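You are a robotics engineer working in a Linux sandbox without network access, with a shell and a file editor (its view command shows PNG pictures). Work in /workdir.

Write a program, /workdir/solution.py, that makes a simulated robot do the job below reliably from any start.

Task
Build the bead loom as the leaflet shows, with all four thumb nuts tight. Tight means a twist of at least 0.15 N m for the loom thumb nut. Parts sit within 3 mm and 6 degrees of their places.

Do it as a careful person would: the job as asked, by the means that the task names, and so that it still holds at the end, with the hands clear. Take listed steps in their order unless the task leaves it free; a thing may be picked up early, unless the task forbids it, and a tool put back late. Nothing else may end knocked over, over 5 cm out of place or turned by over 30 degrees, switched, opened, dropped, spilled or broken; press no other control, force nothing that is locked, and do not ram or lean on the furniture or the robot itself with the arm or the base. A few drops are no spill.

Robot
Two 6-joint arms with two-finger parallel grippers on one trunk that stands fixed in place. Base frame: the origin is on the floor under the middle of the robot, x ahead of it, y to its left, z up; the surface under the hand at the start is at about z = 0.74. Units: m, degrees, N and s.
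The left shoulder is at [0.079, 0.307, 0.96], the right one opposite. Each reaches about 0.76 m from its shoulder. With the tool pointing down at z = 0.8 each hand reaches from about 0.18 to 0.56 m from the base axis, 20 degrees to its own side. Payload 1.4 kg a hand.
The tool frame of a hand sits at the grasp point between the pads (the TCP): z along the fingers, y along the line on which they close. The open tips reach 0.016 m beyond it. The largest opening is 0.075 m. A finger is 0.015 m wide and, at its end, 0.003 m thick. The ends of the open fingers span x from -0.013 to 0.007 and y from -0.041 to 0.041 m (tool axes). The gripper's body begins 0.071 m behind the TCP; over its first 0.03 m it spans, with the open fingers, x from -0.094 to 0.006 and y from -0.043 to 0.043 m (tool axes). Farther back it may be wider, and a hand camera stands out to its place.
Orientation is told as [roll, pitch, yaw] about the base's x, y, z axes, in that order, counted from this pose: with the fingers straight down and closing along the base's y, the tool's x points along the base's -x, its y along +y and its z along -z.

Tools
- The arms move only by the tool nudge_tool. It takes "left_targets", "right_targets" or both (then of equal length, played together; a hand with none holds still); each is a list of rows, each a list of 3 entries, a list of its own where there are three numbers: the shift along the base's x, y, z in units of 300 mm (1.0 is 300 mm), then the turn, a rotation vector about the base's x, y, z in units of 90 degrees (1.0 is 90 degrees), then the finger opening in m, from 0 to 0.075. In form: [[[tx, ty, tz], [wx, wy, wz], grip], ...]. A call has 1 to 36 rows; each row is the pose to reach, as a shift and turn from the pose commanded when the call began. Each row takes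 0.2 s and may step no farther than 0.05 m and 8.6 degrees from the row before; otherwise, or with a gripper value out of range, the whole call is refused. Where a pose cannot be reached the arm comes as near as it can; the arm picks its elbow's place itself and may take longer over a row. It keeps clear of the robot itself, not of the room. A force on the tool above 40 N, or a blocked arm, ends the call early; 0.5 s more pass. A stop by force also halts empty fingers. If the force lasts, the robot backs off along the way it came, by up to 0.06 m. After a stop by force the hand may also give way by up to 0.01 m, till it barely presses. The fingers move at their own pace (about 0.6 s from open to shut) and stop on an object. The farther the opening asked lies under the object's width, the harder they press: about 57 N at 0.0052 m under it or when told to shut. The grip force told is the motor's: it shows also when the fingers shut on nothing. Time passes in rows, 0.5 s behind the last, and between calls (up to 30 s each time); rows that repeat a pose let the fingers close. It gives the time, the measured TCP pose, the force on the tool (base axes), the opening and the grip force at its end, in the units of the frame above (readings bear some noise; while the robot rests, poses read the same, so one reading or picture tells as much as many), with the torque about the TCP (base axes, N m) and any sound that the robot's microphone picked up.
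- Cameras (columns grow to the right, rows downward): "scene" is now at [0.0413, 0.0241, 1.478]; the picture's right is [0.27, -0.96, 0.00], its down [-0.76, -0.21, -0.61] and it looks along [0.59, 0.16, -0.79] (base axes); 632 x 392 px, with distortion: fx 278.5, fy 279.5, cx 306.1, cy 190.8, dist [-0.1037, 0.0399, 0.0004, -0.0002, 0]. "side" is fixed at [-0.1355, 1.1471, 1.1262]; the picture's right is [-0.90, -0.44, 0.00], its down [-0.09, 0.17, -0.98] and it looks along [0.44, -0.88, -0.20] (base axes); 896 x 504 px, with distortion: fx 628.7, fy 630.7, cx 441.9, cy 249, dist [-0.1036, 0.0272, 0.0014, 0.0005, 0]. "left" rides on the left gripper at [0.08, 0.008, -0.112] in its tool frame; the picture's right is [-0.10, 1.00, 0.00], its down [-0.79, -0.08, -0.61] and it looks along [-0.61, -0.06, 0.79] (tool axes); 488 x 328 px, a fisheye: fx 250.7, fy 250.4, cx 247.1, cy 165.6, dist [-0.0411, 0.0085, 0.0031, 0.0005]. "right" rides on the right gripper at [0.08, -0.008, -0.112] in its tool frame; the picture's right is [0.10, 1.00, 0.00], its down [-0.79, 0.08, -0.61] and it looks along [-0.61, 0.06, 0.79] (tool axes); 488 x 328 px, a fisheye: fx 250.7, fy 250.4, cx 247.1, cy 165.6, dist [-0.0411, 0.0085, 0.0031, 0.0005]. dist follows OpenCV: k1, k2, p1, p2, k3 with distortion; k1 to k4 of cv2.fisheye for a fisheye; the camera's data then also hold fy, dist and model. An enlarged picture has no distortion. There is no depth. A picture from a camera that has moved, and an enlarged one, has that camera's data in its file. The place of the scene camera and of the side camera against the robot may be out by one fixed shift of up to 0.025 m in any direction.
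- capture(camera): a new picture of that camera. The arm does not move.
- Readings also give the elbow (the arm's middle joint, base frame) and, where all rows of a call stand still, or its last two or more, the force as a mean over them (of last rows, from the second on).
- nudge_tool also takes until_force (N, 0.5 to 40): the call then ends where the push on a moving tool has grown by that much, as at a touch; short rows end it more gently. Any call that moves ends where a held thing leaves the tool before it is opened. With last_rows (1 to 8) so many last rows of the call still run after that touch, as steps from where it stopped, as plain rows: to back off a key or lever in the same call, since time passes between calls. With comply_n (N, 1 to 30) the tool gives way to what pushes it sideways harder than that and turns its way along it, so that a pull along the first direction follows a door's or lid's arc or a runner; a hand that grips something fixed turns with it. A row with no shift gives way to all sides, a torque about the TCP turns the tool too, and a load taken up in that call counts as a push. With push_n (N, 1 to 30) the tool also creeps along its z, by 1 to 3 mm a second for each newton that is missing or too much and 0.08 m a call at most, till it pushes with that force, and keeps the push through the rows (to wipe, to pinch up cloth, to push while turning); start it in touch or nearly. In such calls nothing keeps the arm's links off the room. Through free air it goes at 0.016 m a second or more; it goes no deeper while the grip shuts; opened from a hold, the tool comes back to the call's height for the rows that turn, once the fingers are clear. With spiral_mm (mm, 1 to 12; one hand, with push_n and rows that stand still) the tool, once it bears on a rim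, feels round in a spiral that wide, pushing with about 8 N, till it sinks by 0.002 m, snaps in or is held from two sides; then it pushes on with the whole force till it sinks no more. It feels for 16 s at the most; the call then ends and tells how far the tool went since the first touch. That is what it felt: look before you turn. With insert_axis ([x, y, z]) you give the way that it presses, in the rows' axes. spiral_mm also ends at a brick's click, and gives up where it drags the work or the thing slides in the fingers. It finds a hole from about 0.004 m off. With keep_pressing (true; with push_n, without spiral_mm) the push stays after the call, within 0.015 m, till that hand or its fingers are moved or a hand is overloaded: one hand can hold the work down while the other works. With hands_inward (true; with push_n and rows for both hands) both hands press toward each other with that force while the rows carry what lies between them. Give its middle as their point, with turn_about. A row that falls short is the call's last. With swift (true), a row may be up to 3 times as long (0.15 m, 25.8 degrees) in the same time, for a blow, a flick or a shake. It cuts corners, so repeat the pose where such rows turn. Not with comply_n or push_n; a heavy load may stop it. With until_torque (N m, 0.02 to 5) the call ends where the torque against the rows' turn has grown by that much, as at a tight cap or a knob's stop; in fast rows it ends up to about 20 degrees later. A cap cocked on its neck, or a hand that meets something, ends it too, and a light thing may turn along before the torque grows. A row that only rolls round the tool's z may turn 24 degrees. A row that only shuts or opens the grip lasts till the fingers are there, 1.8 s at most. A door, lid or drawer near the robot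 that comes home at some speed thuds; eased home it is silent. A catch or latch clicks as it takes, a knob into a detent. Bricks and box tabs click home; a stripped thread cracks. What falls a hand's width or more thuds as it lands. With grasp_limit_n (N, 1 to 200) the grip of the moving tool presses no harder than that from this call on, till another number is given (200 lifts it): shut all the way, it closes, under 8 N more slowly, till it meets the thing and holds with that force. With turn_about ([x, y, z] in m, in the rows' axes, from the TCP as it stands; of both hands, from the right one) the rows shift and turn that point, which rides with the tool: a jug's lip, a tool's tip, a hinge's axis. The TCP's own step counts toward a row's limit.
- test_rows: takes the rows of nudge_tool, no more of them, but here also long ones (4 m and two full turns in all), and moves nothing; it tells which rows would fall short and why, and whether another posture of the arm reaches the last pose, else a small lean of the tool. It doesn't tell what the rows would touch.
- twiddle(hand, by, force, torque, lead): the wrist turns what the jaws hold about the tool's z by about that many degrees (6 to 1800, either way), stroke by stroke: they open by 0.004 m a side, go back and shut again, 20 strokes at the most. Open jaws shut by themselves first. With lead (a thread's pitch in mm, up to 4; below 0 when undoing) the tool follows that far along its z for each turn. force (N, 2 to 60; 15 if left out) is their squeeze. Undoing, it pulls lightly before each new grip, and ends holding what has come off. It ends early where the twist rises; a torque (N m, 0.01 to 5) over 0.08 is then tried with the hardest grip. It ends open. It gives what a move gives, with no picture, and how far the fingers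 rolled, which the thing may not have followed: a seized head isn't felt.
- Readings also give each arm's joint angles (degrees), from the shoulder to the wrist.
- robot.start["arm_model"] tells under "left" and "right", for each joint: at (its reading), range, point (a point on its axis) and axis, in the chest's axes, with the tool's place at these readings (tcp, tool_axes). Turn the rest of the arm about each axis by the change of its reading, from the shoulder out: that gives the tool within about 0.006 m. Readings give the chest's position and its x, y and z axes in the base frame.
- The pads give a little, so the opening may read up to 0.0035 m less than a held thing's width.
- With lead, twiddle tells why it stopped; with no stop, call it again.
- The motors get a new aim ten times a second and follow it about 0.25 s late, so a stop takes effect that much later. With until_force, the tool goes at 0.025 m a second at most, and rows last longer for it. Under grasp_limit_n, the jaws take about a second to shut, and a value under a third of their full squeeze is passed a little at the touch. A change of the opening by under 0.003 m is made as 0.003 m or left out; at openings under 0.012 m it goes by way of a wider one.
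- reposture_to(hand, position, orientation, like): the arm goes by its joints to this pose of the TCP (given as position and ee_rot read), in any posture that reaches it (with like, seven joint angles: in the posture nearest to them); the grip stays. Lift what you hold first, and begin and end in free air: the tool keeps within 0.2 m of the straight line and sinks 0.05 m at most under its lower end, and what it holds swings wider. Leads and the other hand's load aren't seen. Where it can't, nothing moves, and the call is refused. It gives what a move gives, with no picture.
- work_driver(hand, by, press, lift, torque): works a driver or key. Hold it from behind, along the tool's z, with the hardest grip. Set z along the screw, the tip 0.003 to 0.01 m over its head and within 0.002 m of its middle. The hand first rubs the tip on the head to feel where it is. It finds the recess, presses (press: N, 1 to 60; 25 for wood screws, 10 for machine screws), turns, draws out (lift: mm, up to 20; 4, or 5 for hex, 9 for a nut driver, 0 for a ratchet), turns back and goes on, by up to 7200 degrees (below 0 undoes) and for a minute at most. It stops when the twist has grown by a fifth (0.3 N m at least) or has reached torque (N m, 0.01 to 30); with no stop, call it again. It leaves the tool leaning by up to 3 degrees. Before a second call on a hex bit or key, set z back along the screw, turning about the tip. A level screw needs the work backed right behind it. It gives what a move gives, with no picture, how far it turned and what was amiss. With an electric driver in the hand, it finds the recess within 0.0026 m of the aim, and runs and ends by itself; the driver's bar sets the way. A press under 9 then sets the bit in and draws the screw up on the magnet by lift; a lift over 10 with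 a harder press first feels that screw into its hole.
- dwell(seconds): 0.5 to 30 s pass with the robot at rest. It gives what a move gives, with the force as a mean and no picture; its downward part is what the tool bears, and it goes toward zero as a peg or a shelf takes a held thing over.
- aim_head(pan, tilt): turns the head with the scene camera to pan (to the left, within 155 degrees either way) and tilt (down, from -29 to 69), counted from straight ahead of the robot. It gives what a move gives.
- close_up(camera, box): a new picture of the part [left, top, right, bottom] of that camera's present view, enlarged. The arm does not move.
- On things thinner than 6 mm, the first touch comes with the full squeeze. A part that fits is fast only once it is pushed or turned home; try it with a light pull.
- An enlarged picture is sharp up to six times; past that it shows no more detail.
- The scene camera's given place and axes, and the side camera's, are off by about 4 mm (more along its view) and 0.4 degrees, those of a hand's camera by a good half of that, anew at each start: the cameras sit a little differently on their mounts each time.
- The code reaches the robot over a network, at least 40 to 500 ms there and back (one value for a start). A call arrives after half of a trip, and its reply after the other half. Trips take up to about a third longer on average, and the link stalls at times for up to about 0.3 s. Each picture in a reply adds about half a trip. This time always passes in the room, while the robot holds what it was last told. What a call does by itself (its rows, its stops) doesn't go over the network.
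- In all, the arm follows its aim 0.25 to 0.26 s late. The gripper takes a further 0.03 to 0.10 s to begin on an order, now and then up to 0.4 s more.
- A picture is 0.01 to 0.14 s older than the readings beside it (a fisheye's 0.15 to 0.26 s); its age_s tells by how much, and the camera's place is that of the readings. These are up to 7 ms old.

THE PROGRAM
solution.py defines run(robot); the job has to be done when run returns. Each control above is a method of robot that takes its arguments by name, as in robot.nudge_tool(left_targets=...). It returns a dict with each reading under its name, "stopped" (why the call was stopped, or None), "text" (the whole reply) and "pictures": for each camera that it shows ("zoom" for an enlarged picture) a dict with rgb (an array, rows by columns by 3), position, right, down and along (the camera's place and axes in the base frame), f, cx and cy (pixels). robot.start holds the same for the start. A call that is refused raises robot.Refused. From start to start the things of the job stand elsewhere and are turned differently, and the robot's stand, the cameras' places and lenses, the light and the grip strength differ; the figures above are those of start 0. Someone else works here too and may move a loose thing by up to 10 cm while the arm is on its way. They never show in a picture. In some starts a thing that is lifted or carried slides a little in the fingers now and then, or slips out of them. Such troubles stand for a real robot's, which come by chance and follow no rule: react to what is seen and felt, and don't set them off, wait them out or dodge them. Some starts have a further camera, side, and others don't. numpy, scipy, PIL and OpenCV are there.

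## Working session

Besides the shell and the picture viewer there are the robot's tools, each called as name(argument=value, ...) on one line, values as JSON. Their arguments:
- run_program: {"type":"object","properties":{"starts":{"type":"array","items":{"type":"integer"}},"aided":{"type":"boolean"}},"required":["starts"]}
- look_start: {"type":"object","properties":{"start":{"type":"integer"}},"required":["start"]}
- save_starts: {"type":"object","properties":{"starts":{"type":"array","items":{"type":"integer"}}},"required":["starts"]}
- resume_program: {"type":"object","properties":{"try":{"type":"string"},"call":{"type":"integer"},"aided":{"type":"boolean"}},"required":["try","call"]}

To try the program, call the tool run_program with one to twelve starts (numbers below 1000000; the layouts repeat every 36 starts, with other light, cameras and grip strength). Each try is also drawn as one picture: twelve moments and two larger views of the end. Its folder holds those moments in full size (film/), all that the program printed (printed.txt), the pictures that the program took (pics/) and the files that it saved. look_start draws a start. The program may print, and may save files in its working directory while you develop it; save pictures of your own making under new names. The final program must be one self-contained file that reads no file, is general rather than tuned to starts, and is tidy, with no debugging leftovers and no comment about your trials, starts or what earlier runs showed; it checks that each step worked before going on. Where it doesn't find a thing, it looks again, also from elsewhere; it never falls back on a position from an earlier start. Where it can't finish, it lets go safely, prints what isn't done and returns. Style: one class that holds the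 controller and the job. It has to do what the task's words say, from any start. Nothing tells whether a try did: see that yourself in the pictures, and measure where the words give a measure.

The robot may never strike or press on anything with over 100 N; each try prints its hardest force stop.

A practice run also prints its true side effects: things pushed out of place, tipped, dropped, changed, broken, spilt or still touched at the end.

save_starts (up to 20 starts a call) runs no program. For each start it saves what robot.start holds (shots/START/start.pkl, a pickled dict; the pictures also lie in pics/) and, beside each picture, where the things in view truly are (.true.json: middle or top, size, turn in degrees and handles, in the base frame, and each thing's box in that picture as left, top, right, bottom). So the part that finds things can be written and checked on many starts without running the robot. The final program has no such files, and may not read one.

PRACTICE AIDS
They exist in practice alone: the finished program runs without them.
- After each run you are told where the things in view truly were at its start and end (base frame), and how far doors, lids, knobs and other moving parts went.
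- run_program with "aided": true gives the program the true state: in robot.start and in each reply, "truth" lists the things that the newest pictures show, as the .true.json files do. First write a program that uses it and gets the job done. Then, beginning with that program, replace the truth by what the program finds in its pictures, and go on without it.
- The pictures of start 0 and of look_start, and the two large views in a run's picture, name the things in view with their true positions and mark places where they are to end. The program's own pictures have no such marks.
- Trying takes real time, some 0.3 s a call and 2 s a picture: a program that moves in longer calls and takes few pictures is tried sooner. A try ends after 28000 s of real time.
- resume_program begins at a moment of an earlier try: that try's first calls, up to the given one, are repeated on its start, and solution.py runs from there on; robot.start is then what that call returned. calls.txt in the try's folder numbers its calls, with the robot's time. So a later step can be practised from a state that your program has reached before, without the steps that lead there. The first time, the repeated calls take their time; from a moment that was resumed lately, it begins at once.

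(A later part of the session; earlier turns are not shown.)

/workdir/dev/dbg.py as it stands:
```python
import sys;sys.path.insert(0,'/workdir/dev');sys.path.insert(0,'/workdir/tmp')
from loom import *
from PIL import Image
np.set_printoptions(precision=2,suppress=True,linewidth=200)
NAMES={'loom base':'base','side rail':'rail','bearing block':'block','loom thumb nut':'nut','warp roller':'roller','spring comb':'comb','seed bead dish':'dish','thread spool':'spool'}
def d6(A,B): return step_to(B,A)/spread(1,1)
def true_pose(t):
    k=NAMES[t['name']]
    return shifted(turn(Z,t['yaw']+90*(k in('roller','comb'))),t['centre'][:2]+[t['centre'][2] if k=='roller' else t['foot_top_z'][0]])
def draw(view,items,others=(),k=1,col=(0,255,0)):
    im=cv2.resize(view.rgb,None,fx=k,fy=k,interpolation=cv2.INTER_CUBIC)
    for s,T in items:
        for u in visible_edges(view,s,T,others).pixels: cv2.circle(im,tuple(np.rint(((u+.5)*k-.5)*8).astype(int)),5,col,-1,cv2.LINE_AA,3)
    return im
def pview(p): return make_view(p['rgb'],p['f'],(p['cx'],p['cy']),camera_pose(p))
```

```bash
cd /workdir; cat src/c_match.py src/d_scene.py
```

```text
# ----------------------------------------------------------------------------- fitting outlines
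# A view is a picture without distortion: rgb, tone (log brightness and colour), f, centre, pose T.

def camera_pose(picture):
    u, _, vt = np.linalg.svd(np.array([picture["right"], picture["down"], picture["along"]]).T)
    return pose(u @ vt, picture["position"])


def make_view(rgb, f, centre, T):
    mix = np.array([[.3, .5, .2], [1.2, -1.2, 0], [.5, .5, -1]], np.float32)
    tone = cv2.GaussianBlur(np.log(rgb.astype(np.float32) + 20) @ mix.T, (0, 0), .8)
    return Record(rgb=rgb, tone=tone, f=f, centre=np.array(centre, float), T=T)


def project(view, points):
    c = (points - view.T[:3, 3]) @ view.T[:3, :3]
    return c[..., :2] / np.maximum(c[..., 2:], 1e-3) * view.f + view.centre


def unproject(view, pixels, z):
    """Where the rays through these pixels reach the height z."""
    flat = (np.asarray(pixels, float) - view.centre) / view.f
    rays = np.concatenate([flat, np.ones_like(flat[..., :1])], -1) @ view.T[:3, :3].T
    return view.T[:3, 3] + rays * (z - view.T[2, 3]) / rays[..., 2:]


def hidden(points, eye, solids, margin):
    """Which points lie behind one of the solids, grown by margin, as seen from eye."""
    result = np.zeros(len(points), bool)
    for body in solids:
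        gap = points @ body.planes[:, :3].T + body.planes[:, 3] - margin
        rate = (eye - points) @ body.planes[:, :3].T
        t = -gap / np.where(np.abs(rate) < 1e-12, 1e-12, rate)
        enters, leaves = np.where(rate < 0, t, 0).max(1), np.where(rate >= 0, t, 1).min(1)
        result |= np.maximum(enters, 0) < np.minimum(leaves, 1)
    return result


def in_line_of_sight(view, s, T, solids):
    """Those of the solids that could hide some of the shape."""
    pixels = project(view, apply(T, s.edges[::7, :3]))
    low, high = pixels.min(0) - 40, pixels.max(0) + 40
    spans = [project(view, body.points) for body in solids]
    return [body for body, u in zip(solids, spans) if (u.min(0) < high).all() and (u.max(0) > low).all()]


def visible_edges(view, s, T, others=(), most=400):
    """Evenly spaced edge samples that show: their points, pixels, and directions along and across."""
    e, eye = s.edges, point(inv(T), view.T[:3, 3])
    rays = unit(eye - e[:, :3])
    faces1, faces2 = (rays * e[:, 6:9]).sum(1), (rays * e[:, 9:12]).sum(1)
    e = e[np.where(e[:, 12] > 0, faces1 * faces2 < 0, np.maximum(faces1, faces2) > .05)]
    points = apply(T, e[:, :3])
    pixels = project(view, points)
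    steps = project(view, points + e[:, 3:6] @ T[:3, :3].T) - pixels
    inside = (pixels > 3).all(1) & (pixels < np.array(view.tone.shape[1::-1]) - 4).all(1)
    run = np.cumsum(norm(steps, axis=1) * inside)
    i = np.flatnonzero(np.diff(np.floor(run / max(3, run.max(initial=0) / most)), prepend=0))
    i = i[~hidden(e[i, :3], eye, s.solids, -.9 * MM)]
    i = i[~hidden(points[i], view.T[:3, 3], others, -1 * MM)]
    along = unit(steps[i])
    return Record(points=points[i], pixels=pixels[i], along=along, across=along[:, ::-1] * [-1, 1], count=len(i))


def edge_strength(view, edges, reach):
    """How clearly (0 to 1) the picture has a matching edge at each offset across each sample."""
    offsets = np.arange(-reach - 1, reach + 2)[:, None, None] * edges.across[:, None, None]
    grid = edges.pixels[:, None, None] + offsets + np.array([[-2], [0], [2]]) * edges.along[:, None, None]
    tone = cv2.remap(view.tone, grid.astype(np.float32).reshape(edges.count, -1, 2), None, cv2.INTER_LINEAR,
                     borderMode=cv2.BORDER_REPLICATE).reshape(edges.count, -1, 3, 3)
    across = norm((tone[:, 2:] - tone[:, :-2]).mean(2), axis=-1) / 2
    along = norm(tone[:, 1:-1, 2] - tone[:, 1:-1, 0], axis=-1) / 4
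    strength = np.maximum(across - along, 0)
    return strength / (strength + .07)


def shares(edges):
    """Weights under which samples that fall on the same edge of the picture count once together."""
    apart = cdist(edges.pixels, edges.pixels, "sqeuclidean")
    return 1 / (np.exp(-apart / 6) * (edges.along @ edges.along.T) ** 2).sum(1)


def pixel_rates(view, edges, pivot):
    """How far each sample moves across its edge for a step of the shape's pose."""
    c = (edges.points - view.T[:3, 3]) @ view.T[:3, :3]
    depth = -(edges.across * c[:, :2]).sum(1) / c[:, 2]
    rates = np.c_[edges.across, depth] * view.f / c[:, 2:] @ view.T[:3, :3].T
    return np.c_[rates, np.cross(edges.points - pivot, rates)]


def fit(views, s, expected, deviation, others=(), start=None, scatter=4.):
    """The pose of a shape whose edges lie best on those of the views, near the expected pose.

    Many trial poses, scattered by some pixels about start, climb the edge strength together.
    deviation is a spread or an information matrix. The score is the mean strength of the edges,
    and gain how much more strength they gather than chance would give.
    """
    T = expected if start is None else start
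    prior = np.diag(deviation ** -2.) if deviation.ndim == 1 else deviation
    random = np.random.default_rng(0)
    screens = [in_line_of_sight(view, s, T, others) for view in views]
    for wide in [scatter] * (scatter > 2) + [min(scatter, 2), 0]:
        reach = int(3 * wide + 5)
        shown = [(view, visible_edges(view, s, T, screen)) for view, screen in zip(views, screens)]
        shown = [(view, edges) for view, edges in shown if edges.count]
        n = sum(edges.count for _, edges in shown)
        if n < 8:
            return Record(T=T, score=0., gain=0., count=n, information=prior)
        J = np.vstack([pixel_rates(view, edges, T[:3, 3]) for view, edges in shown])
        weights = np.concatenate([shares(edges) for _, edges in shown])
        strength = np.vstack([edge_strength(view, edges, reach) for view, edges in shown]) * weights[:, None]
        JJ, home = (J[:, :, None] * J[:, None]).reshape(n, 36), step_to(T, expected)
        cloud = np.linalg.cholesky(inv(J.T @ J / n / (wide ** 2 / 3 + 1e-6) + prior))
        steps = random.standard_normal((40 if wide else 1, 6)) @ cloud.T
        steps[0] = 0
        rows = np.arange(n) * (2 * reach + 1)
        for blur in (2, 1.3, .8) if wide > 2 else (1.2, .7) if wide else (.6,):
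            smooth = gaussian_filter1d(strength, blur, axis=1, mode="nearest")
            smooth, slope = smooth.ravel(), np.gradient(smooth, axis=1).ravel()
            for _ in range(6):
                offset = np.clip(steps @ J.T + reach, 0, 2 * reach - 1e-6)
                i, part = offset.astype(int) + rows, offset % 1
                value = smooth[i] + (smooth[i + 1] - smooth[i]) * part
                pull = (slope[i] + (slope[i + 1] - slope[i]) * part) @ J / 2 + (home - steps) @ prior
                information = (value @ JJ).reshape(-1, 6, 6) / (2 * blur ** 2 + 3) + prior
                steps = steps + 1.5 * np.linalg.solve(information, pull[..., None])[..., 0]
        gains = value.sum(1) - (((steps - home) @ prior) * (steps - home)).sum(1)
        best = gains.argmax()
        T = moved(T, steps[best])
    return Record(T=T, score=value[best].sum() / (weights.sum() + 5), gain=gains[best] - strength.mean() * n,
                  count=weights.sum(), information=information[best])


def edge_maps(view, scale):
    """Edge strength in twelve directions, in a picture that is smaller by scale."""
    kept = vars(view).setdefault("maps", {})
    if scale not in kept:
        small = cv2.resize(view.tone, None, fx=1 / scale, fy=1 / scale, interpolation=cv2.INTER_AREA)
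        small = cv2.GaussianBlur(small, (0, 0), .5)
        gx, gy = cv2.Sobel(small, -1, 1, 0) / 8, cv2.Sobel(small, -1, 0, 1) / 8
        xx, xy, yy = (gx * gx).sum(-1), (gx * gy).sum(-1), (gy * gy).sum(-1)
        maps = []
        for a in np.arange(0, 180, 15) * DEG:
            c, s = np.float32(np.cos(a)), np.float32(np.sin(a))
            across = np.abs(c * c * xx + 2 * c * s * xy + s * s * yy)
            g = np.maximum(np.sqrt(across) - 2 * np.sqrt(np.abs(xx + yy - across)), 0) ** 2
            g = g / (g + .03 ** 2)
            maps.append(g - .7 * cv2.blur(g, (9, 9)))
        kept[scale] = np.array(maps)
    return kept[scale]


def slide(view, s, poses, reach, others=(), scale=2):
    """Each pose shifted across the view, by reach pixels at most, to where it matches best; best first."""
    maps, r = edge_maps(view, scale), int(reach / scale) + 1
    others = in_line_of_sight(view, s, poses[0], others)
    shown = [(T, visible_edges(view, s, T, others, 150)) for T in poses]
    shown = [(T, edges, np.rint((edges.pixels + .5) / scale - .5).astype(int)) for T, edges in shown if edges.count]
    if not shown:
        return [(0., poses[0])]
    every = np.vstack([cells for _, _, cells in shown])
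    low, high = np.maximum(every.min(0) - r, 0), every.max(0) + r + 1
    patch = np.pad(maps[:, low[1]:high[1], low[0]:high[0]], ((0, 0), (r, r + 1), (r, r + 1)))
    windows = np.lib.stride_tricks.sliding_window_view(patch, (2 * r + 1, 2 * r + 1), (1, 2))
    found = []
    for T, edges, cells in shown:
        ways = np.rint(np.arctan2(edges.across[:, 1], edges.across[:, 0]) / DEG / 15).astype(int) % 12
        total = windows[ways, cells[:, 1] - low[1], cells[:, 0] - low[0]].sum(0)
        total = cv2.GaussianBlur(total, (0, 0), .7) / (edges.count + 10)
        row, column = np.unravel_index(total.argmax(), total.shape)
        depth = (edges.points.mean(0) - view.T[:3, 3]) @ view.T[:3, 2]
        shift = view.T[:3, :2] @ [column - r, row - r] * scale * depth / view.f
        found.append((total.max(), shifted(T, shift)))
    return sorted(found, key=lambda match: -match[0])


# ------------------------------------------------------------------------------ reading the table

PIXEL = .0008


def overhead_view(pictures, camera):
    """Joins the head camera's enlarged pictures into one that looks straight down from the same place."""
    f = (camera[2, 3] - BOARD_TOP) / PIXEL
    T = pose(np.array([-Y, -X, -Z]).T, camera[:3, 3])
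    centre = (np.array([.62, .84]) - camera[1::-1, 3]) / PIXEL
    size = (int(1.16 / PIXEL), int(.62 / PIXEL))
    total, weight = np.zeros(size[::-1] + (3,), np.float32), np.full(size[::-1], 1e-6, np.float32)
    to_rays = inv([[f, 0, centre[0]], [0, f, centre[1]], [0, 0, 1]])
    for picture in pictures:
        K = np.array([[picture["f"], 0, picture["cx"]], [0, picture["f"], picture["cy"]], [0, 0, 1]])
        rows, columns = (np.minimum(np.arange(n), np.arange(n)[::-1]) for n in picture["rgb"].shape[:2])
        fade = np.minimum(rows[:, None], columns).astype(np.float32) ** 2
        fade *= picture["rgb"].any(-1)
        warp = K @ camera[:3, :3].T @ T[:3, :3] @ to_rays
        fade = cv2.warpPerspective(fade, warp, size, flags=cv2.INTER_LINEAR | cv2.WARP_INVERSE_MAP)
        rgb = cv2.warpPerspective(picture["rgb"], warp, size, flags=cv2.INTER_CUBIC | cv2.WARP_INVERSE_MAP)
        total += rgb * fade[..., None]
        weight += fade
    return make_view((total / weight[..., None]).astype(np.uint8), f, centre, T)


def find_board(view):
    """The grey board on the wooden table."""
    cell = 4
    warmth = cv2.resize(view.tone[..., 2] + view.tone[..., 1] / 2, None, fx=1 / cell, fy=1 / cell,
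                        interpolation=cv2.INTER_AREA)
    warmth = np.clip(warmth, *np.percentile(warmth, [15, 70]))
    size = (np.array([BOARD_LENGTH, BOARD_WIDTH]) / PIXEL / cell).astype(int)
    outer, middle, inner = (cv2.boxFilter(warmth, -1, tuple(size + grow), normalize=False) for grow in (24, 0, -24))
    contrast = (outer - middle) / (np.prod(size + 24) - np.prod(size))
    contrast -= (middle - inner) / (np.prod(size) - np.prod(size - 24))
    row, column = np.unravel_index(contrast.argmax(), contrast.shape)
    guess = shifted(turn(Z, -90), unproject(view, [column * cell, row * cell], BOARD_TOP))
    trials = [shifted(guess, Z * dz) @ turn(Z, yaw) for dz in np.arange(-30, 31, 6) * MM for yaw in np.arange(-6, 6.1, .5)]
    starts = [T for _, T in slide(view, BOARD, trials, 40, scale=3)[:3]]
    fits = [fit([view], BOARD, guess, spread(30, (.25, .25, 5)), start=T) for T in starts]
    return max(fits, key=lambda found: found.gain)


def inside_board(board, points):
    """How far within the board's rim each point lies; below zero outside it."""
    local = np.abs((points[..., :2] - board[:2, 3]) @ board[:2, :2])
    return np.minimum(BOARD_LENGTH / 2 - local[..., 0], BOARD_WIDTH / 2 - local[..., 1])


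def floor_under(scene, points):
    """The height of the table, the board or the base's top under each point."""
    z = TABLE_TOP + np.clip(3 * inside_board(scene.board, points), 0, BOARD_TOP - TABLE_TOP)
    local = apply(inv(scene.base), points)
    return np.where((np.abs(local[:, :2]) < [.148, .09]).all(1), points[:, 2] - local[:, 2] + 16 * MM, z)


def colour_masks(view, board):
    """Which pixels of the overhead view show which colour, judged against the board's grey felt."""
    log = np.log(cv2.GaussianBlur(view.rgb, (0, 0), 1).astype(np.float32) + 8)
    felt = np.zeros(log.shape[:2], np.uint8)
    corners = [(x * .38, y * .14, 0) for x, y in ((-1, -1), (1, -1), (1, 1), (-1, 1))]
    cv2.fillConvexPoly(felt, project(view, apply(board, corners)).astype(np.int32), 1)
    samples = log[felt > 0][::20]
    warmth = samples[:, 0] - samples[:, 2]
    log -= np.median(samples[warmth < np.median(warmth)], axis=0)
    warm, pink = log[..., 0] - log[..., 2], (log[..., 0] + log[..., 2]) / 2 - log[..., 1]
    beige = (pink > -.14) & (pink < -.015)
    table = np.median(warm[(felt == 0) & beige & (warm > .2)])
    bluer, cooler = log[..., 2] - background(log[..., 2]), background(warm) - warm
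    pale = (np.abs(pink) < .07) & (warm > -.05) & (warm < table - .05)
    return dict(wood=beige & (warm > table + .11), brown=(pink > .01) & (pink < .16) & (warm > .22),
                pink=(pink > .25) & (warm > .15), purple=(pink > .15) & (warm < .15),
                brass=without_specks((pink < -.15) & (warm > .25), 3), teal=(pink < -.06) & (warm < -.08),
                white=pale & ((bluer > .25) | (cooler > .07) & (warm > .05) & (bluer > -.4)),
                table=beige & (warm > .17))


def background(values):
    """The median of the surroundings, about a hand's width across."""
    small = np.clip(values[::4, ::4] * 80 + 128, 0, 255).astype(np.uint8)
    return (cv2.resize(cv2.medianBlur(small, 21), values.shape[::-1]).astype(np.float32) - 128) / 80


def without_specks(mask, width):
    return cv2.morphologyEx(mask.astype(np.uint8), cv2.MORPH_OPEN, np.ones((width, width))) > 0


def large_patches(mask, area):
    """Only those patches of the mask that cover more than that area."""
    _, labels, stats, _ = cv2.connectedComponentsWithStats(without_specks(mask, 5).astype(np.uint8))
    large = stats[:, cv2.CC_STAT_AREA] * PIXEL ** 2 > area
    large[0] = False
    return cv2.dilate(large[labels].astype(np.uint8), np.ones((9, 9))) > 0


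def silhouette(view, s, T, low=(0, 0), size=None):
    """The pixels that a shape covers, in the window of that size whose corner is at low."""
    mask = np.zeros(view.rgb.shape[:2] if size is None else size[::-1], np.uint8)
    for body in s.solids:
        pixels = np.rint(project(view, apply(T, body.points)) - low).astype(np.int32)
        cv2.fillConvexPoly(mask, cv2.convexHull(pixels), 1)
    return mask > 0


def colour_overlap(view, k, T, mask, covered):
    """How well (0 to 1) the part's silhouette agrees with the pixels of its colours around it."""
    pixels = project(view, apply(T, k.shape.edges[:, :3]))
    low = np.clip(pixels.min(0) - 10, 0, np.array(mask.shape[::-1]) - 1).astype(int)
    high = np.clip(pixels.max(0) + 10, low + 1, mask.shape[::-1]).astype(int)
    window = np.s_[low[1]:high[1], low[0]:high[0]]
    own = silhouette(view, k.shape, T, low, high - low)
    near = (cv2.dilate(own.astype(np.uint8), np.ones((13, 13))) > 0) & ~covered[window]
    own, coloured = own & near, mask[window] & near
    both = (own & coloured).sum()
    return both / (coloured.sum() + 30) * min(1., 2 * both / (own.sum() + 30))


def colour_seeds(view, k, masks, covered, most):
    """Places and headings where the part's colours show in the right pattern, likeliest first."""
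    cell = 4
    small = {name: cv2.GaussianBlur(cv2.resize((masks[name] & ~covered).astype(np.float32), None, fx=1 / cell,
                                               fy=1 / cell, interpolation=cv2.INTER_AREA), (0, 0), 1.3)
             for name in k.colours}
    yaws = np.arange(0, 180, min(10., .2 / k.size)) if len(k.probes) > 1 else np.zeros(1)
    best = np.zeros_like(small[k.colours[0]])
    heading = np.zeros_like(best)
    for yaw in yaws:
        way = -np.array([np.sin(yaw * DEG), np.cos(yaw * DEG)]) * MM / PIXEL / cell
        match = np.mean([np.sqrt(np.roll(small[name], np.rint(-x * way[::-1]).astype(int), (0, 1)))
                         for x, name in k.probes], axis=0) ** 2
        heading[match > best] = yaw
        best = np.maximum(best, match)
    seeds = []
    while len(seeds) < most and best.max() > .15:
        row, column = (int(i) for i in np.unravel_index(best.argmax(), best.shape))
        seeds.append((unproject(view, (np.array([column, row]) + .5) * cell, BOARD_TOP + k.middle[2]), heading[row, column]))
        way = np.array([np.sin(heading[row, column] * DEG), np.cos(heading[row, column] * DEG)]) * k.size * .7
        ends = [tuple(int(i) for i in (column, row) + side * way / PIXEL / cell) for side in (-1, 1)]
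        cv2.line(best, *ends, 0, 9)
    return seeds


def landed(k, T, eye, level):
    """The pose slid along the line of sight until the part's lowest point is at that level."""
    ray = point(T, k.middle) - eye
    return shifted(T, ray / ray[2] * (level - (k.shape.edges[:, :3] @ T[2, :3]).min() - T[2, 3]))


def ground_at(scene, k, middle):
    """The levels on which a part there may lie, lowest first, and the direction of a rim that it may lean on."""
    levels = [TABLE_TOP, BOARD_TOP, point(scene.base, Z * 16 * MM)[2]]
    for upper, T, half in ((2, scene.base, (.15, .092)), (1, scene.board, (BOARD_LENGTH / 2, BOARD_WIDTH / 2))):
        within = half - np.abs(point(inv(T), middle)[:2])
        if within.min() > k.size + .008:
            return [levels[upper]], None
        if within.min() > -k.size - .008 and (upper == 1 or within.min() > -k.size / 2):
            return levels[upper - 1:upper + 1], T[:3, 1 - within.argmin()]
    return levels[:1], None


def unsteadiness(scene, k, T):
    """How far the pose is from resting: sunk into the floor, or with its middle outside its feet."""
    points = apply(T, k.shape.edges[:, :3])
    gaps = points[:, 2] - floor_under(scene, points)
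    feet = cv2.convexHull((points[gaps < max(gaps.min() + MM, 3 * MM), :2] / MM).astype(np.float32))
    outside = -cv2.pointPolygonTest(feet, tuple(point(T, k.middle)[:2] / MM), True) * MM
    return max(0, outside) + max(0, abs(gaps.min()) - 4 * MM)


def ways_to_lie(scene, k, middle, yaw):
    """Groups of trial poses with their middle there, each with its level and its doubt about the lean."""
    levels, rim = ground_at(scene, k, middle)
    groups = [(level, [np.eye(4)], 1.5) for level in levels]
    if rim is not None:
        steepest = min(36, .7 / k.size + 10) if k.size < .1 else 4
        groups.append((levels[0], turn(rim, np.array([-3, -2, -1, 1, 2, 3]) * steepest / 3), 8))
    for up, _ in k.rests:
        if k.round_about is not None and abs(up @ k.round_about) > .5:
            yaws = np.zeros(1)
        elif len(k.probes) == 1 or up is X:
            yaws = np.arange(0, 360 // (1 + (len(k.probes) > 1)), 20)
        else:
            yaws = yaw + np.linspace(-1, 1, 7) * min(18, .45 / k.size)
            yaws = np.r_[yaws, yaws + 180] if up is Y and len(k.same) == 2 else yaws
        for level, leans, doubt in groups:
            turns = (np.array(leans)[:, None] @ turn(Z, yaws) @ aligning(up, Z)).reshape(-1, 4, 4)
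            yield shifted(turns, middle - point(turns, k.middle)), level, doubt


def fit_resting(view, k, T, level, doubt, others, scatter=4.):
    """Fits a part whose lowest point is at that level, with that doubt about its lean."""
    for _ in range(2):
        T = landed(k, T, view.T[:3, 3], level)
        found = fit([view], k.shape, T, spread((8, 8, 1.5), (doubt, doubt, 8)), others, scatter=scatter)
        T, scatter = found.T, 2
    return found


def identify(view, scene, k, middle, yaw, others, reach, overlap=lambda T: 1.):
    """The best-fitting way for such a part to lie near middle."""
    starts = []
    for trials, level, doubt in ways_to_lie(scene, k, middle, yaw):
        matches = slide(view, k.shape, [landed(k, T, view.T[:3, 3], level) for T in trials], reach, others)
        rated = [(match * overlap(T) - min(.05, 5 * unsteadiness(scene, k, T)), T) for match, T in matches[:8]]
        rated.sort(key=lambda start: -start[0])
        starts += [(rating, T, level, doubt) for rating, T in rated[:1 + (doubt > 5)]]
    best = max(start[0] for start in starts)
    found = [fit_resting(view, k, *start[1:], others) for start in starts if start[0] >= best - .4 * abs(best)]
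    most = max(result.count for result in found) + 5
    for result in found:
        edges = (result.score + 1.5 * result.gain / most) / 2
        result.merit = edges + overlap(result.T) / 2 - min(.2, 25 * unsteadiness(scene, k, result.T))
    return max(found, key=lambda result: result.merit)


def find_leaflet(view, board):
    """The leaflet's card, which stands behind the board; None if it does not show."""
    guess = board @ at_mm(0, 230, -10)
    T = slide(view, LEAFLET, [guess @ turn(Z, yaw) for yaw in np.arange(-30, 31)], 120, scale=3)[0][1]
    found = fit([view], LEAFLET, T, spread((10, 10, 1), (1, .2, 3)))
    return found.T if found.score > .2 else None


def find_base(view, board, wood):
    """The base, either way round, near the widest patch of wood."""
    patch = cv2.blur(wood[::4, ::4].astype(np.float32), (50, 50))
    row, column = np.unravel_index(patch.argmax(), patch.shape)
    middle = shifted(board, unproject(view, [column * 4, row * 4], BOARD_TOP) - board[:3, 3])
    matches = slide(view, BASE, [middle @ turn(Z, yaw) for yaw in np.arange(0, 180, 1.5)], 90, scale=3)
    fits = [fit([view], BASE, T @ turn(Z, flip), spread((6, 6, 2), (1, 1, 3)))
            for _, T in matches[:2] for flip in (0, 180)]
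    return max(fits, key=lambda found: found.gain)


def solids_of(scene, without=None):
    """The solids of the board, the base and the parts."""
    things = [(BOARD, shifted(scene.board, -2 * MM * Z)), (BASE, scene.base)]
    things += [(KINDS[part.kind].shape, part.T) for part in scene.parts if part is not without]
    return [body for s, T in things for body in placed(shape(solids=s.solids), T).solids]


def overlap_test(view, scene, masks, k, without=None):
    """The pixels that other things explain, and a measure of how well a pose of k explains the rest."""
    covered = scene.foreign.copy()
    for part in scene.parts:
        if part is not without:
            covered |= silhouette(view, KINDS[part.kind].shape, part.T)
    if "wood" in k.colours:
        covered |= silhouette(view, BASE, scene.base)
    mask = np.any([masks[name] for name in k.colours], axis=0)
    return covered, lambda T: colour_overlap(view, k, T, mask, covered)


def find_parts(view, scene, masks, name):
    """Adds the parts of one kind that the scene lacks, as far as they show."""
    k = KINDS[name]
    missing = len(k.places) - sum(part.kind == name for part in scene.parts)
    if not missing:
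        return
    covered, overlap = overlap_test(view, scene, masks, k)
    others, found = solids_of(scene), []
    for middle, yaw in colour_seeds(view, k, masks, covered, missing + 4):
        if sum(result.merit > .74 for result in found) < missing:
            result = identify(view, scene, k, middle, yaw, others, 14, overlap)
            twins = [other for other in found if norm(point(other.T, k.middle) - point(result.T, k.middle)) < .015]
            if all(result.merit > other.merit for other in twins):
                found = [other for other in found if not any(other is twin for twin in twins)] + [result]
    found.sort(key=lambda result: -result.merit)
    scene.parts += [Record(kind=name, T=result.T, score=result.score, merit=result.merit, place=None)
                    for result in found[:missing] if result.merit > .5]
```

```bash
cd /workdir; cat src/e_plan.py; cat tmp/s4.py tmp/p1.py
```

```text
# ----------------------------------------------------------------------------------------- arms
# Joint angles: shoulder yaw, shoulder pitch, elbow, wrist pitch, wrist swing, roll. An arm is a
# record with its side, its calibration (error), and a local correction from the last look (drift).

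DOWN = np.diag([-1., 1, -1, 1])
UPPER_ARM, FOREARM, WRIST, TOOL = .264, np.array([.245, 0, .06]), .0741, np.array([.044, 0, .1662])
JOINT_LIMITS = np.array([[-100, 100], [-80, 110], [33, 165], [-84, 84], [-84, 84], [-113, 113]])
JOINT_FRICTION = np.array([.16, .33, .3, .25, .22, .22])


def shoulder(side):
    return np.array([.06, .3 * side, .96])


def forward(side, q):
    yaw, pitch, elbow, wrist, swing, roll = np.moveaxis(q, -1, 0)
    T = pose(position=shoulder(side)) @ turn(Z, yaw) @ at_mm(20, 0, 0) @ turn(Y, pitch) @ pose(position=Z * UPPER_ARM)
    T = T @ turn(Y, elbow - 90) @ pose(position=FOREARM) @ turn(Y, wrist - 90) @ pose(position=-Z * WRIST)
    return T @ turn(X, swing) @ turn(Z, roll) @ DOWN @ pose(position=TOOL)


def inverse(side, T):
    """The joint angles for tool poses; the elbow comes out straight where a pose is too far."""
    w = point(T, -TOOL) - shoulder(side)
    yaw = np.arctan2(w[..., 1], w[..., 0])
    M = turn(Z, -yaw / DEG) @ T @ DOWN
    lean = np.arctan2(M[..., 0, 2], M[..., 2, 2])
    out, up = np.hypot(w[..., 0], w[..., 1]) - .02 + WRIST * np.sin(lean), w[..., 2] + WRIST * np.cos(lean)
    lower = norm(FOREARM)
    bend = np.arccos(np.clip((out ** 2 + up ** 2 - UPPER_ARM ** 2 - lower ** 2) / (2 * UPPER_ARM * lower), -1, 1))
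    pitch = np.arctan2(out, up) - np.arctan2(lower * np.sin(bend), UPPER_ARM + lower * np.cos(bend))
    elbow = bend + np.arctan2(FOREARM[2], FOREARM[0])
    swing, roll = -np.arcsin(np.clip(M[..., 1, 2], -1, 1)), np.arctan2(M[..., 1, 0], M[..., 1, 1])
    return np.stack([yaw, pitch, elbow, lean + np.pi - pitch - elbow, swing, roll], -1) / DEG


def calibrated(side, q, error):
    return shifted(forward(side, q + error[:6]), error[6:9] * MM)


def tool_at(arm, q):
    """Where the tool truly is at these readings."""
    return arm.drift @ calibrated(arm.side, q, arm.error)


def joints_for(arm, T):
    """The readings at which the tool truly is at T."""
    q = inverse(arm.side, shifted(inv(arm.drift) @ T, -arm.error[6:9] * MM))
    return q - arm.error[:6]


def strain(q):
    """A cost that grows toward the joints' limits and is infinite beyond them."""
    margin = np.minimum(q - JOINT_LIMITS[:, 0], JOINT_LIMITS[:, 1] - q)
    return np.where(margin.min(-1) < 0, np.inf, (np.clip(1 - margin / 18, 0, 1) ** 2).sum(-1))


def calibrate(arm):
    """Fits the joints' offsets and the arm's place to all its sightings."""
    q, seen, roots = (np.array(column) for column in zip(*arm.sightings))
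    usual = np.array([1.2, 1.2, 1.2, 4, 4, 4, 15, 15, 10])

    def misfit(error):
        T = calibrated(arm.side, q, error)
        turns = Rotation.from_matrix(seen[:, :3, :3] @ np.swapaxes(T[:, :3, :3], 1, 2)).as_rotvec()
        steps = np.c_[seen[:, :3, 3] - T[:, :3, 3], turns]
        return np.r_[error / usual, (roots @ steps[..., None]).ravel()]

    arm.error = least_squares(misfit, arm.error, loss="soft_l1", x_scale=usual).x


def sighting(q, T, information):
    """A look's verdict on the tool's pose, weighted by what it showed and by what the model leaves out."""
    values, vectors = np.linalg.eigh(information * np.outer(spread(1, .3), spread(1, .3)))
    values = np.maximum(values, 0)
    return q, T, np.sqrt(values / (1 + values))[:, None] * vectors.T / spread(1, .3)


# ------------------------------------------------------------------------------------- planning

CELL = .002
GRID = np.stack(np.meshgrid(np.arange(.1, 1, CELL), np.arange(-.8, .8, CELL), [BOARD_TOP], indexing="ij"), -1)[:, :, 0]
MARGINS = ((1, np.inf), (2, 1.5), (3, .5), (5, .2))  # cells to keep around obstacles, and the cost of not doing so
DETOUR = 3.


def cells_of(points):
    index = np.rint((points[..., :2] - GRID[0, 0, :2]) / CELL).astype(int)
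    return np.clip(index[..., 0], 0, GRID.shape[0] - 1), np.clip(index[..., 1], 0, GRID.shape[1] - 1)


def paint(heights, solids):
    """Raises the height map to the tops of the solids."""
    for body in solids:
        rows, columns = cells_of(np.array([body.points.min(0), body.points.max(0)]))
        window = np.s_[rows[0]:rows[1] + 1, columns[0]:columns[1] + 1]
        slope = np.where(np.abs(body.planes[:, 2]) < 1e-6, 1e-6, body.planes[:, 2])
        z = -(GRID[window][..., :2] @ body.planes[:, :2].T + body.planes[:, 3]) / slope
        top, bottom = z[..., slope > 0].min(-1), z[..., slope < 0].max(-1)
        heights[window] = np.maximum(heights[window], np.where(top >= bottom, top, 0))


def obstacles(scene, without=None):
    """The height of all that stands on the table, plain and with each of the margins around it."""
    heights = np.where(scene.cloth, TABLE_TOP + .04, TABLE_TOP).astype(np.float32)
    heights[inside_board(scene.board, GRID) > -MM] = BOARD_TOP
    heights[GRID[..., 1] < scene.board[1, 3] - BOARD_LENGTH / 2 - .17] = 2
    paint(heights, solids_of(scene, without)[len(BOARD.solids):])
    if scene.leaflet is not None:
        paint(heights, placed(shape(solids=[solid([(x, y, z) for x in (-212, 212) for y, z in
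                                                   ((0, 0), (150, 260), (250, 0))])]), scene.leaflet).solids)
    discs = [cv2.getStructuringElement(cv2.MORPH_ELLIPSE, (2 * cells + 1,) * 2) for cells, _ in MARGINS]
    return Record(heights=heights, widened=[cv2.dilate(heights, disc) for disc in discs])


def crowding(around, points):
    """The cost of each set of points for being near obstacles."""
    cells, z = cells_of(points), points[..., 2] - .8 * MM
    cost = np.zeros(points.shape[:-2])
    for heights, (_, penalty) in zip(around.widened, MARGINS):
        cost += np.where((z < heights[cells]).any(-1), penalty, 0)
    return cost


def way_out(tools, rise):
    """From grasps: up between the neighbours, then back along the fingers."""
    closing = tools[..., :3, 1]
    raised = shifted(tools, rise * unit(Z - closing * closing[..., 2:]))
    return [tools, raised, shifted(raised, -.035 * tools[..., :3, 2])]


def pose_costs(arm, way):
    """The cost of tool poses for their slant and for the strain on the arm along their way."""
    slant, askew = angle(way[0][:, :3, 2], -Z), np.abs(90 - angle(way[0][:, :3, 1], Z))
    cost = np.where((slant < 66) & (askew < 42), .6 * (slant / 45) ** 2 + .3 * (askew / 30) ** 2, np.inf)
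    i = np.flatnonzero(np.isfinite(cost))
    cost[i] += np.max([strain(joints_for(arm, tools[i])) for tools in way], axis=0, initial=0)
    return cost


def way_crowding(around, way, openings):
    return np.max([crowding(around, apply(tools, hand_points(openings))) for tools in way], axis=0)


def best_grasps(arm, k, T, around, way_from, rooms, among=None):
    """For each of the kind's grasps, the best of the part's same-looking poses to use it on.

    rooms lists how far the fingers stand open, as shares of the grasp's usual room, with a cost for each.
    """
    g = k.grasps
    among = np.arange(len(g.tools)) if among is None else among
    poses = T @ k.same
    way = way_from((poses[:, None] @ g.tools[among]).reshape(-1, 4, 4))
    reach = pose_costs(arm, way).reshape(len(poses), len(among))
    best = Record(costs=np.full(len(g.tools), np.inf), poses=np.zeros_like(g.tools), openings=g.widths.copy())
    for turns in np.argsort(reach, axis=0):
        for share, extra in rooms:
            least = reach[turns, np.arange(len(among))] + extra
            j = np.flatnonzero(least < best.costs[among])
            if len(j):
                i, openings = among[j], np.minimum(g.widths[among[j]] + 2 * share * g.rooms[among[j]], .075)
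                costs = least[j] + way_crowding(around, [tools[turns[j] * len(among) + j] for tools in way[:2]], openings)
                better = costs < best.costs[i]
                i = i[better]
                best.costs[i], best.poses[i], best.openings[i] = costs[better], poses[turns[j][better]], openings[better]
    return best


def rise_for(scene, k, T):
    """How far a part has to go straight up to come free."""
    points = apply(inv(scene.base) @ T, k.shape.edges[::5, :3])
    on_loom = (np.abs(points[:, :2].mean(0)) < [.15, .092]).all()
    return max(.02, .083 - points[:, 2].min()) if on_loom else .02


def pick_options(arm, scene, k, T, around, among=None):
    rise = rise_for(scene, k, T)
    return best_grasps(arm, k, T, around, lambda tools: way_out(tools, rise), ((1, 0), (.55, .5)), among)


def rough_picks(arm, scene, k, T, around, picks):
    """Adds grasps that meet a small part askew, so that it has to turn into line as the fingers close."""
    middle, across_part = point(T, k.middle), np.flatnonzero(k.grasps.widths < .03)
    for yaw in (0, -15, 15, -30, 30) if k.round_about is not Z else (0,):
        for roll in (0, -15, 15, -30, 30):
            nudge = turn(Z, yaw) @ turn(T[:3, 0] if k.round_about is not Z else unit(np.cross(T[:3, 2] + MM, Z)), roll)
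            turned = shifted(nudge @ shifted(T, -middle), middle)
            other = best_grasps(arm, k, turned, around, lambda tools: way_out(tools, .02), ((1.2, 0), (.85, .5)),
                                across_part if abs(yaw) > 20 or roll else None)
            costs = other.costs + 1 + (yaw / 20) ** 2 + (roll / 18) ** 2
            better = costs < picks.costs
            picks.costs[better], picks.poses[better] = costs[better], other.poses[better]
            picks.openings[better] = other.openings[better]


def place_options(arm, scene, k, place, around):
    lift = scene.base[:3, 2] * (k.entry + .006)
    return best_grasps(arm, k, scene.base @ k.places[place], around, lambda tools: [tools, shifted(tools, lift)], ((.6, 0),))


def set_down_attitudes(k, rest, i):
    """Poses in which grasp i can leave the part in that rest at height zero, each with a cost."""
    up, tolerance = rest
    G, seen = k.grasps.tools[i], set()
    for u in k.same[:, :3, :3] @ up:
        key = tuple(np.round(u @ G[:3, :3], 2))
        if abs(key[1]) < .1 and key[2] < -.1 and key not in seen:
            seen.add(key)
            for lean in {0, tolerance * np.sign(key[0]) / 2, tolerance * np.sign(key[0])}:
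                T = aligning(u, Z) @ turn(G[:3, 1], lean)
                T = shifted(T, -point(T, k.middle) * [1, 1, 0] - Z * apply(T, k.shape.edges[:, :3])[:, 2].min())
                if apply(T @ G, hand_points(k.grasps.widths[i]))[:, 2].min() > 1.2 * MM:
                    yield T, abs(lean) / 20 + .6 * (angle((T @ G)[:3, 2], -Z) / 45) ** 2


def free_room(scene, around, keep_clear):
    """How far each cell is from anything but bare board, or anything but bare table beside the board."""
    local = np.abs(apply(inv(scene.board), GRID.reshape(-1, 3))).reshape(GRID.shape)
    beside = scene.table & (local[..., 0] < BOARD_LENGTH / 2 + .11) & (local[..., 1] < BOARD_WIDTH / 2 + .02)
    levels = (np.abs(around.heights - BOARD_TOP) < 1e-4, beside & (around.heights < TABLE_TOP + 1e-4))
    return sum(cv2.distanceTransform((level & ~keep_clear).astype(np.uint8), cv2.DIST_L2, 3) for level in levels) * CELL


def set_downs(arm, k, picks, rest, around, room, most):
    """The best few moves that leave the part in that rest on a free spot, unlike each other."""
    g = k.grasps
    ways = sorted(((picks.costs[i] + g.costs[i] + cost, i, T) for i in np.flatnonzero(np.isfinite(picks.costs))
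                   for T, cost in set_down_attitudes(k, rest, i)), key=lambda way: way[0])[:6]
    spots = np.dstack([GRID[..., :2], around.heights])[::10, ::10][room[::10, ::10] > .016]
    out = norm((spots - shoulder(arm.side))[:, :2], axis=1)
    spots, out = spots[(out > .25) & (out < .56)], out[(out > .25) & (out < .56)]
    yaws, options = turn(Z, np.arange(0, 360, 15)), []
    for cost, i, T in ways:
        goals = shifted((yaws @ T)[:, None], spots).reshape(-1, 4, 4)
        outline = k.shape.edges[::max(1, len(k.shape.edges) // 40), :3]
        free = room[cells_of(apply(goals, outline))].min(1)
        costs = cost + np.tile(((out - .39) / .15) ** 2, len(yaws)) + np.clip(1 - free / .035, 0, 1) * 1.5
        costs, goals = costs[free > .007], goals[free > .007]
        way = way_out(goals @ g.tools[i], .02)
        costs += pose_costs(arm, way) - .6 * (angle((T @ g.tools[i])[:3, 2], -Z) / 45) ** 2
        j = np.argsort(costs)[:300]
        costs = costs[j] + way_crowding(around, [way[0][j]], g.widths[i] + 2 * g.rooms[i])
        options += [(c, i, goal) for c, goal in zip(costs, goals[j]) if np.isfinite(c)]
    moves = []
    for cost, i, goal in sorted(options, key=lambda option: option[0]):
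        if all(norm(step_to(goal @ g.tools[i], other.goal @ g.tools[other.grasp]) / spread(90, 40)) > 1 for other in moves):
            moves.append(Record(arm=arm, grasp=i, start=picks.poses[i], opening=picks.openings[i], goal=goal,
                                place=None, cost=cost))
        if len(moves) == most:
            break
    return moves


def plan_move(arms, scene, part, places, keep_clear, detours=3):
    """The next move that takes the part toward one of the places: there, or to a spot on the way."""
    k, around = KINDS[part.kind], obstacles(scene, part)
    seats = {(arm.name, place): place_options(arm, scene, k, place, around) for arm in arms for place in places}
    room = free_room(scene, around, keep_clear)

    def search(T, left, may_stay):
        moves = [Record(cost=np.inf)]
        picks = {arm.name: pick_options(arm, scene, k, T, around) for arm in arms}
        for arm in arms:
            pick = picks[arm.name]
            for place in places:
                seat = seats[arm.name, place]
                costs = pick.costs + seat.costs + k.grasps.costs
                i = costs.argmin()
                moves.append(Record(arm=arm, grasp=i, start=pick.poses[i], opening=pick.openings[i],
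                                    goal=seat.poses[i], place=place, cost=costs[i]))
        now = rest_of(k, T)
        if left == detours > 0 and k.size < .03 and min(pick.costs.min() for pick in picks.values()) > 3:
            for arm in arms:
                rough_picks(arm, scene, k, T, around, picks[arm.name])
        for rest in range(now + may_stay):
            if left and min(move.cost for move in moves) > (DETOUR + 1.5) * (rest + 1) + 1:
                ways = [move for arm in arms for move in set_downs(arm, k, picks[arm.name], k.rests[rest], around, room, 3)]
                for move in sorted(ways, key=lambda way: way.cost)[:4 if rest == 0 else 2]:
                    move.cost += DETOUR + search(move.goal, left - 1, rest == 0 and rest < now).cost
                    moves.append(move)
        return min(moves, key=lambda move: move.cost)

    return search(part.T, detours, True)


import sys;sys.path.insert(0,'dev')
from dbg import *;from data import *
import time,pickle
for n in map(int,sys.argv[1:]) if sys.argv[1:] else ALL:
    sc,tiles,tr,r=survey(n);t0=time.time()
    C=camera_pose(tiles[0]);v=overhead_view(tiles,C);B=find_board(v).T
    level=shifted(turn(Z,np.degrees(np.arctan2(B[1,0],B[0,0]))),[B[0,3],B[1,3],BOARD_TOP]);C=level@inv(B)@C;B=level
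    v=overhead_view(tiles,C);M=colour_masks(v,B)
    S=Record(board=B,leaflet=find_leaflet(v,B),parts=[])
    S.cloth=large_patches(M['brass'],.002);S.foreign=S.cloth|silhouette(v,LEAFLET,S.leaflet)
    f=find_base(v,B,M['wood']&~S.foreign);S.base=f.T;t1=time.time()
    for name in ('rail','roller','dish','spool','comb','block','nut'): find_parts(v,S,M,name)
    T=true_pose([t for t in tr if t['name']=='loom base'][0]);W=T@inv(S.base)
    W=shifted(turn(Z,np.degrees(np.arctan2(W[1,0],W[0,0]))),[0,0,0]);W[:2,3]=T[:2,3]-point(W,S.base[:3,3])[:2]
    out=[]
    for t in tr:
        name=NAMES[t['name']]
        if name=='base': continue
        k=KINDS[name];c=(k.shape.edges[:,:3].max(0)+k.shape.edges[:,:3].min(0))/2
        ps=[p for p in S.parts if p.kind==name]
        if not ps: out.append(name+' MISSING');continue
        p=min(ps,key=lambda p:norm(point(W@p.T,c)-t['centre']));e=(point(W@p.T,c)-t['centre'])*1000
        tilt=angle(p.T[:3,2],Z)
        if name in('block','spool'): tilt=min(tilt,180-tilt);t['tilt']=min(t['tilt'],180-t['tilt'])
        if norm(e)>4.5 or (abs(tilt-t['tilt'])>7 and name!='roller') or p.merit<.76: out.append(f"{name} {e.round(0)} tilt {tilt:.0f}/{t['tilt']} s{p.score:.2f} m{p.merit:.2f}")
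    print(n,len(S.parts),f'{t1-t0:.0f}+{time.time()-t1:.0f}s','; '.join(out),flush=True)
    Image.fromarray(draw(v,[(LEAFLET,S.leaflet),(BASE,S.base)]+[(KINDS[p.kind].shape,p.T) for p in S.parts])).save(f'tmp/c{n}.png')
    S.camera=C;S.W=W;pickle.dump(S,open(f'tmp/scene{n}.pkl','wb'))
import sys,time;sys.path.insert(0,'dev')
t0=time.time()
from dbg import *;from data import *
print('import',round(time.time()-t0,1))
import pickle
def load(n):
    S=pickle.load(open(f'tmp/scene{n}.pkl','rb'));W=S.W
    S.board=W@S.board;S.base=W@S.base;S.leaflet=W@S.leaflet
    for p in S.parts: p.T=W@p.T
    sc,tiles,tr,r=survey(n);v=overhead_view(tiles,W@S.camera);M=colour_masks(v,S.board)
    u=project(v,GRID).astype(np.float32)
    S.cloth=cv2.remap(large_patches(M['brass'],.002).astype(np.uint8),u,None,cv2.INTER_NEAREST)>0
    S.table=cv2.remap(M['table'].astype(np.uint8),u,None,cv2.INTER_NEAREST)>0
    return S
arms=[Record(name=n,side=s,error=np.zeros(9),drift=np.eye(4)) for n,s in (('left',1),('right',-1))]
def desc(m,k):
    T=m.start@k.grasps.tools[m.grasp];return f"{m.arm.name[0]}{m.cost:.1f}/t{angle(T[:3,2],-Z):.0f}"
if __name__=='__main__':
  for n in map(int,sys.argv[1:]):
    S=load(n);t0=time.time();out=[]
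    rev=S.base[0,1]<0;y0=S.board[1,3]*.6
    S.base=shifted(turn(Z,90 if rev else -90),[.503 if rev else .443,y0,.75])
    for p in S.parts:
        if p.kind in('spool','dish','nut') and (np.abs(point(inv(S.base),p.T[:3,3])[:2])<[.18,.12]).all(): p.T=shifted(p.T,[.58-p.T[0,3],.12*np.sign(p.T[1,3]-y0)+y0-p.T[1,3],0]);p.T[0,3]+=.04*rev
    for name,k in KINDS.items():
        free=list(range(len(k.places)))
        for step in range(12):
            ps=[p for p in S.parts if p.kind==name and p.place is None]
            if not ps: break
            pl=free[:1] if name=='rail' and not rev else free[-1:] if name=='rail' else free
            ms=[(plan_move(arms,S,p,pl,np.zeros(GRID.shape[:2],bool),0),p) for p in ps]
            if min(m.cost for m,p in ms)>5.5: ms=[(plan_move(arms,S,p,pl,np.zeros(GRID.shape[:2],bool)),p) for p in ps]
            m,p=min(ms,key=lambda a:a[0].cost)
            if not np.isfinite(m.cost): out.append(f'FAIL {name} {[(p.T[:3,3].round(3),round(angle(p.T[:3,2],Z))) for p in ps]}');break
            if m.cost>3.5 or m.place is None: out.append(name+' '+desc(m,k)+(f'->rest{rest_of(k,m.goal)}' if m.place is None else ''))
            p.T=m.goal;p.place=m.place
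            if m.place is not None: free.remove(m.place)
            else:
                u=k.same[:,:3,:3]@k.rests[rest_of(k,m.goal)][0];u=u[(u@m.goal[2,:3]).argmax()];z=apply(m.goal,k.shape.edges[:,:3])[:,2].min()
                T=pose(aligning(m.goal[:3,:3]@u,Z)[:3,:3]@m.goal[:3,:3],m.goal[:3,3]);p.T=shifted(T,Z*(z-apply(T,k.shape.edges[:,:3])[:,2].min()))
    print(n,f'{time.time()-t0:.0f}s','; '.join(out),flush=True)
```

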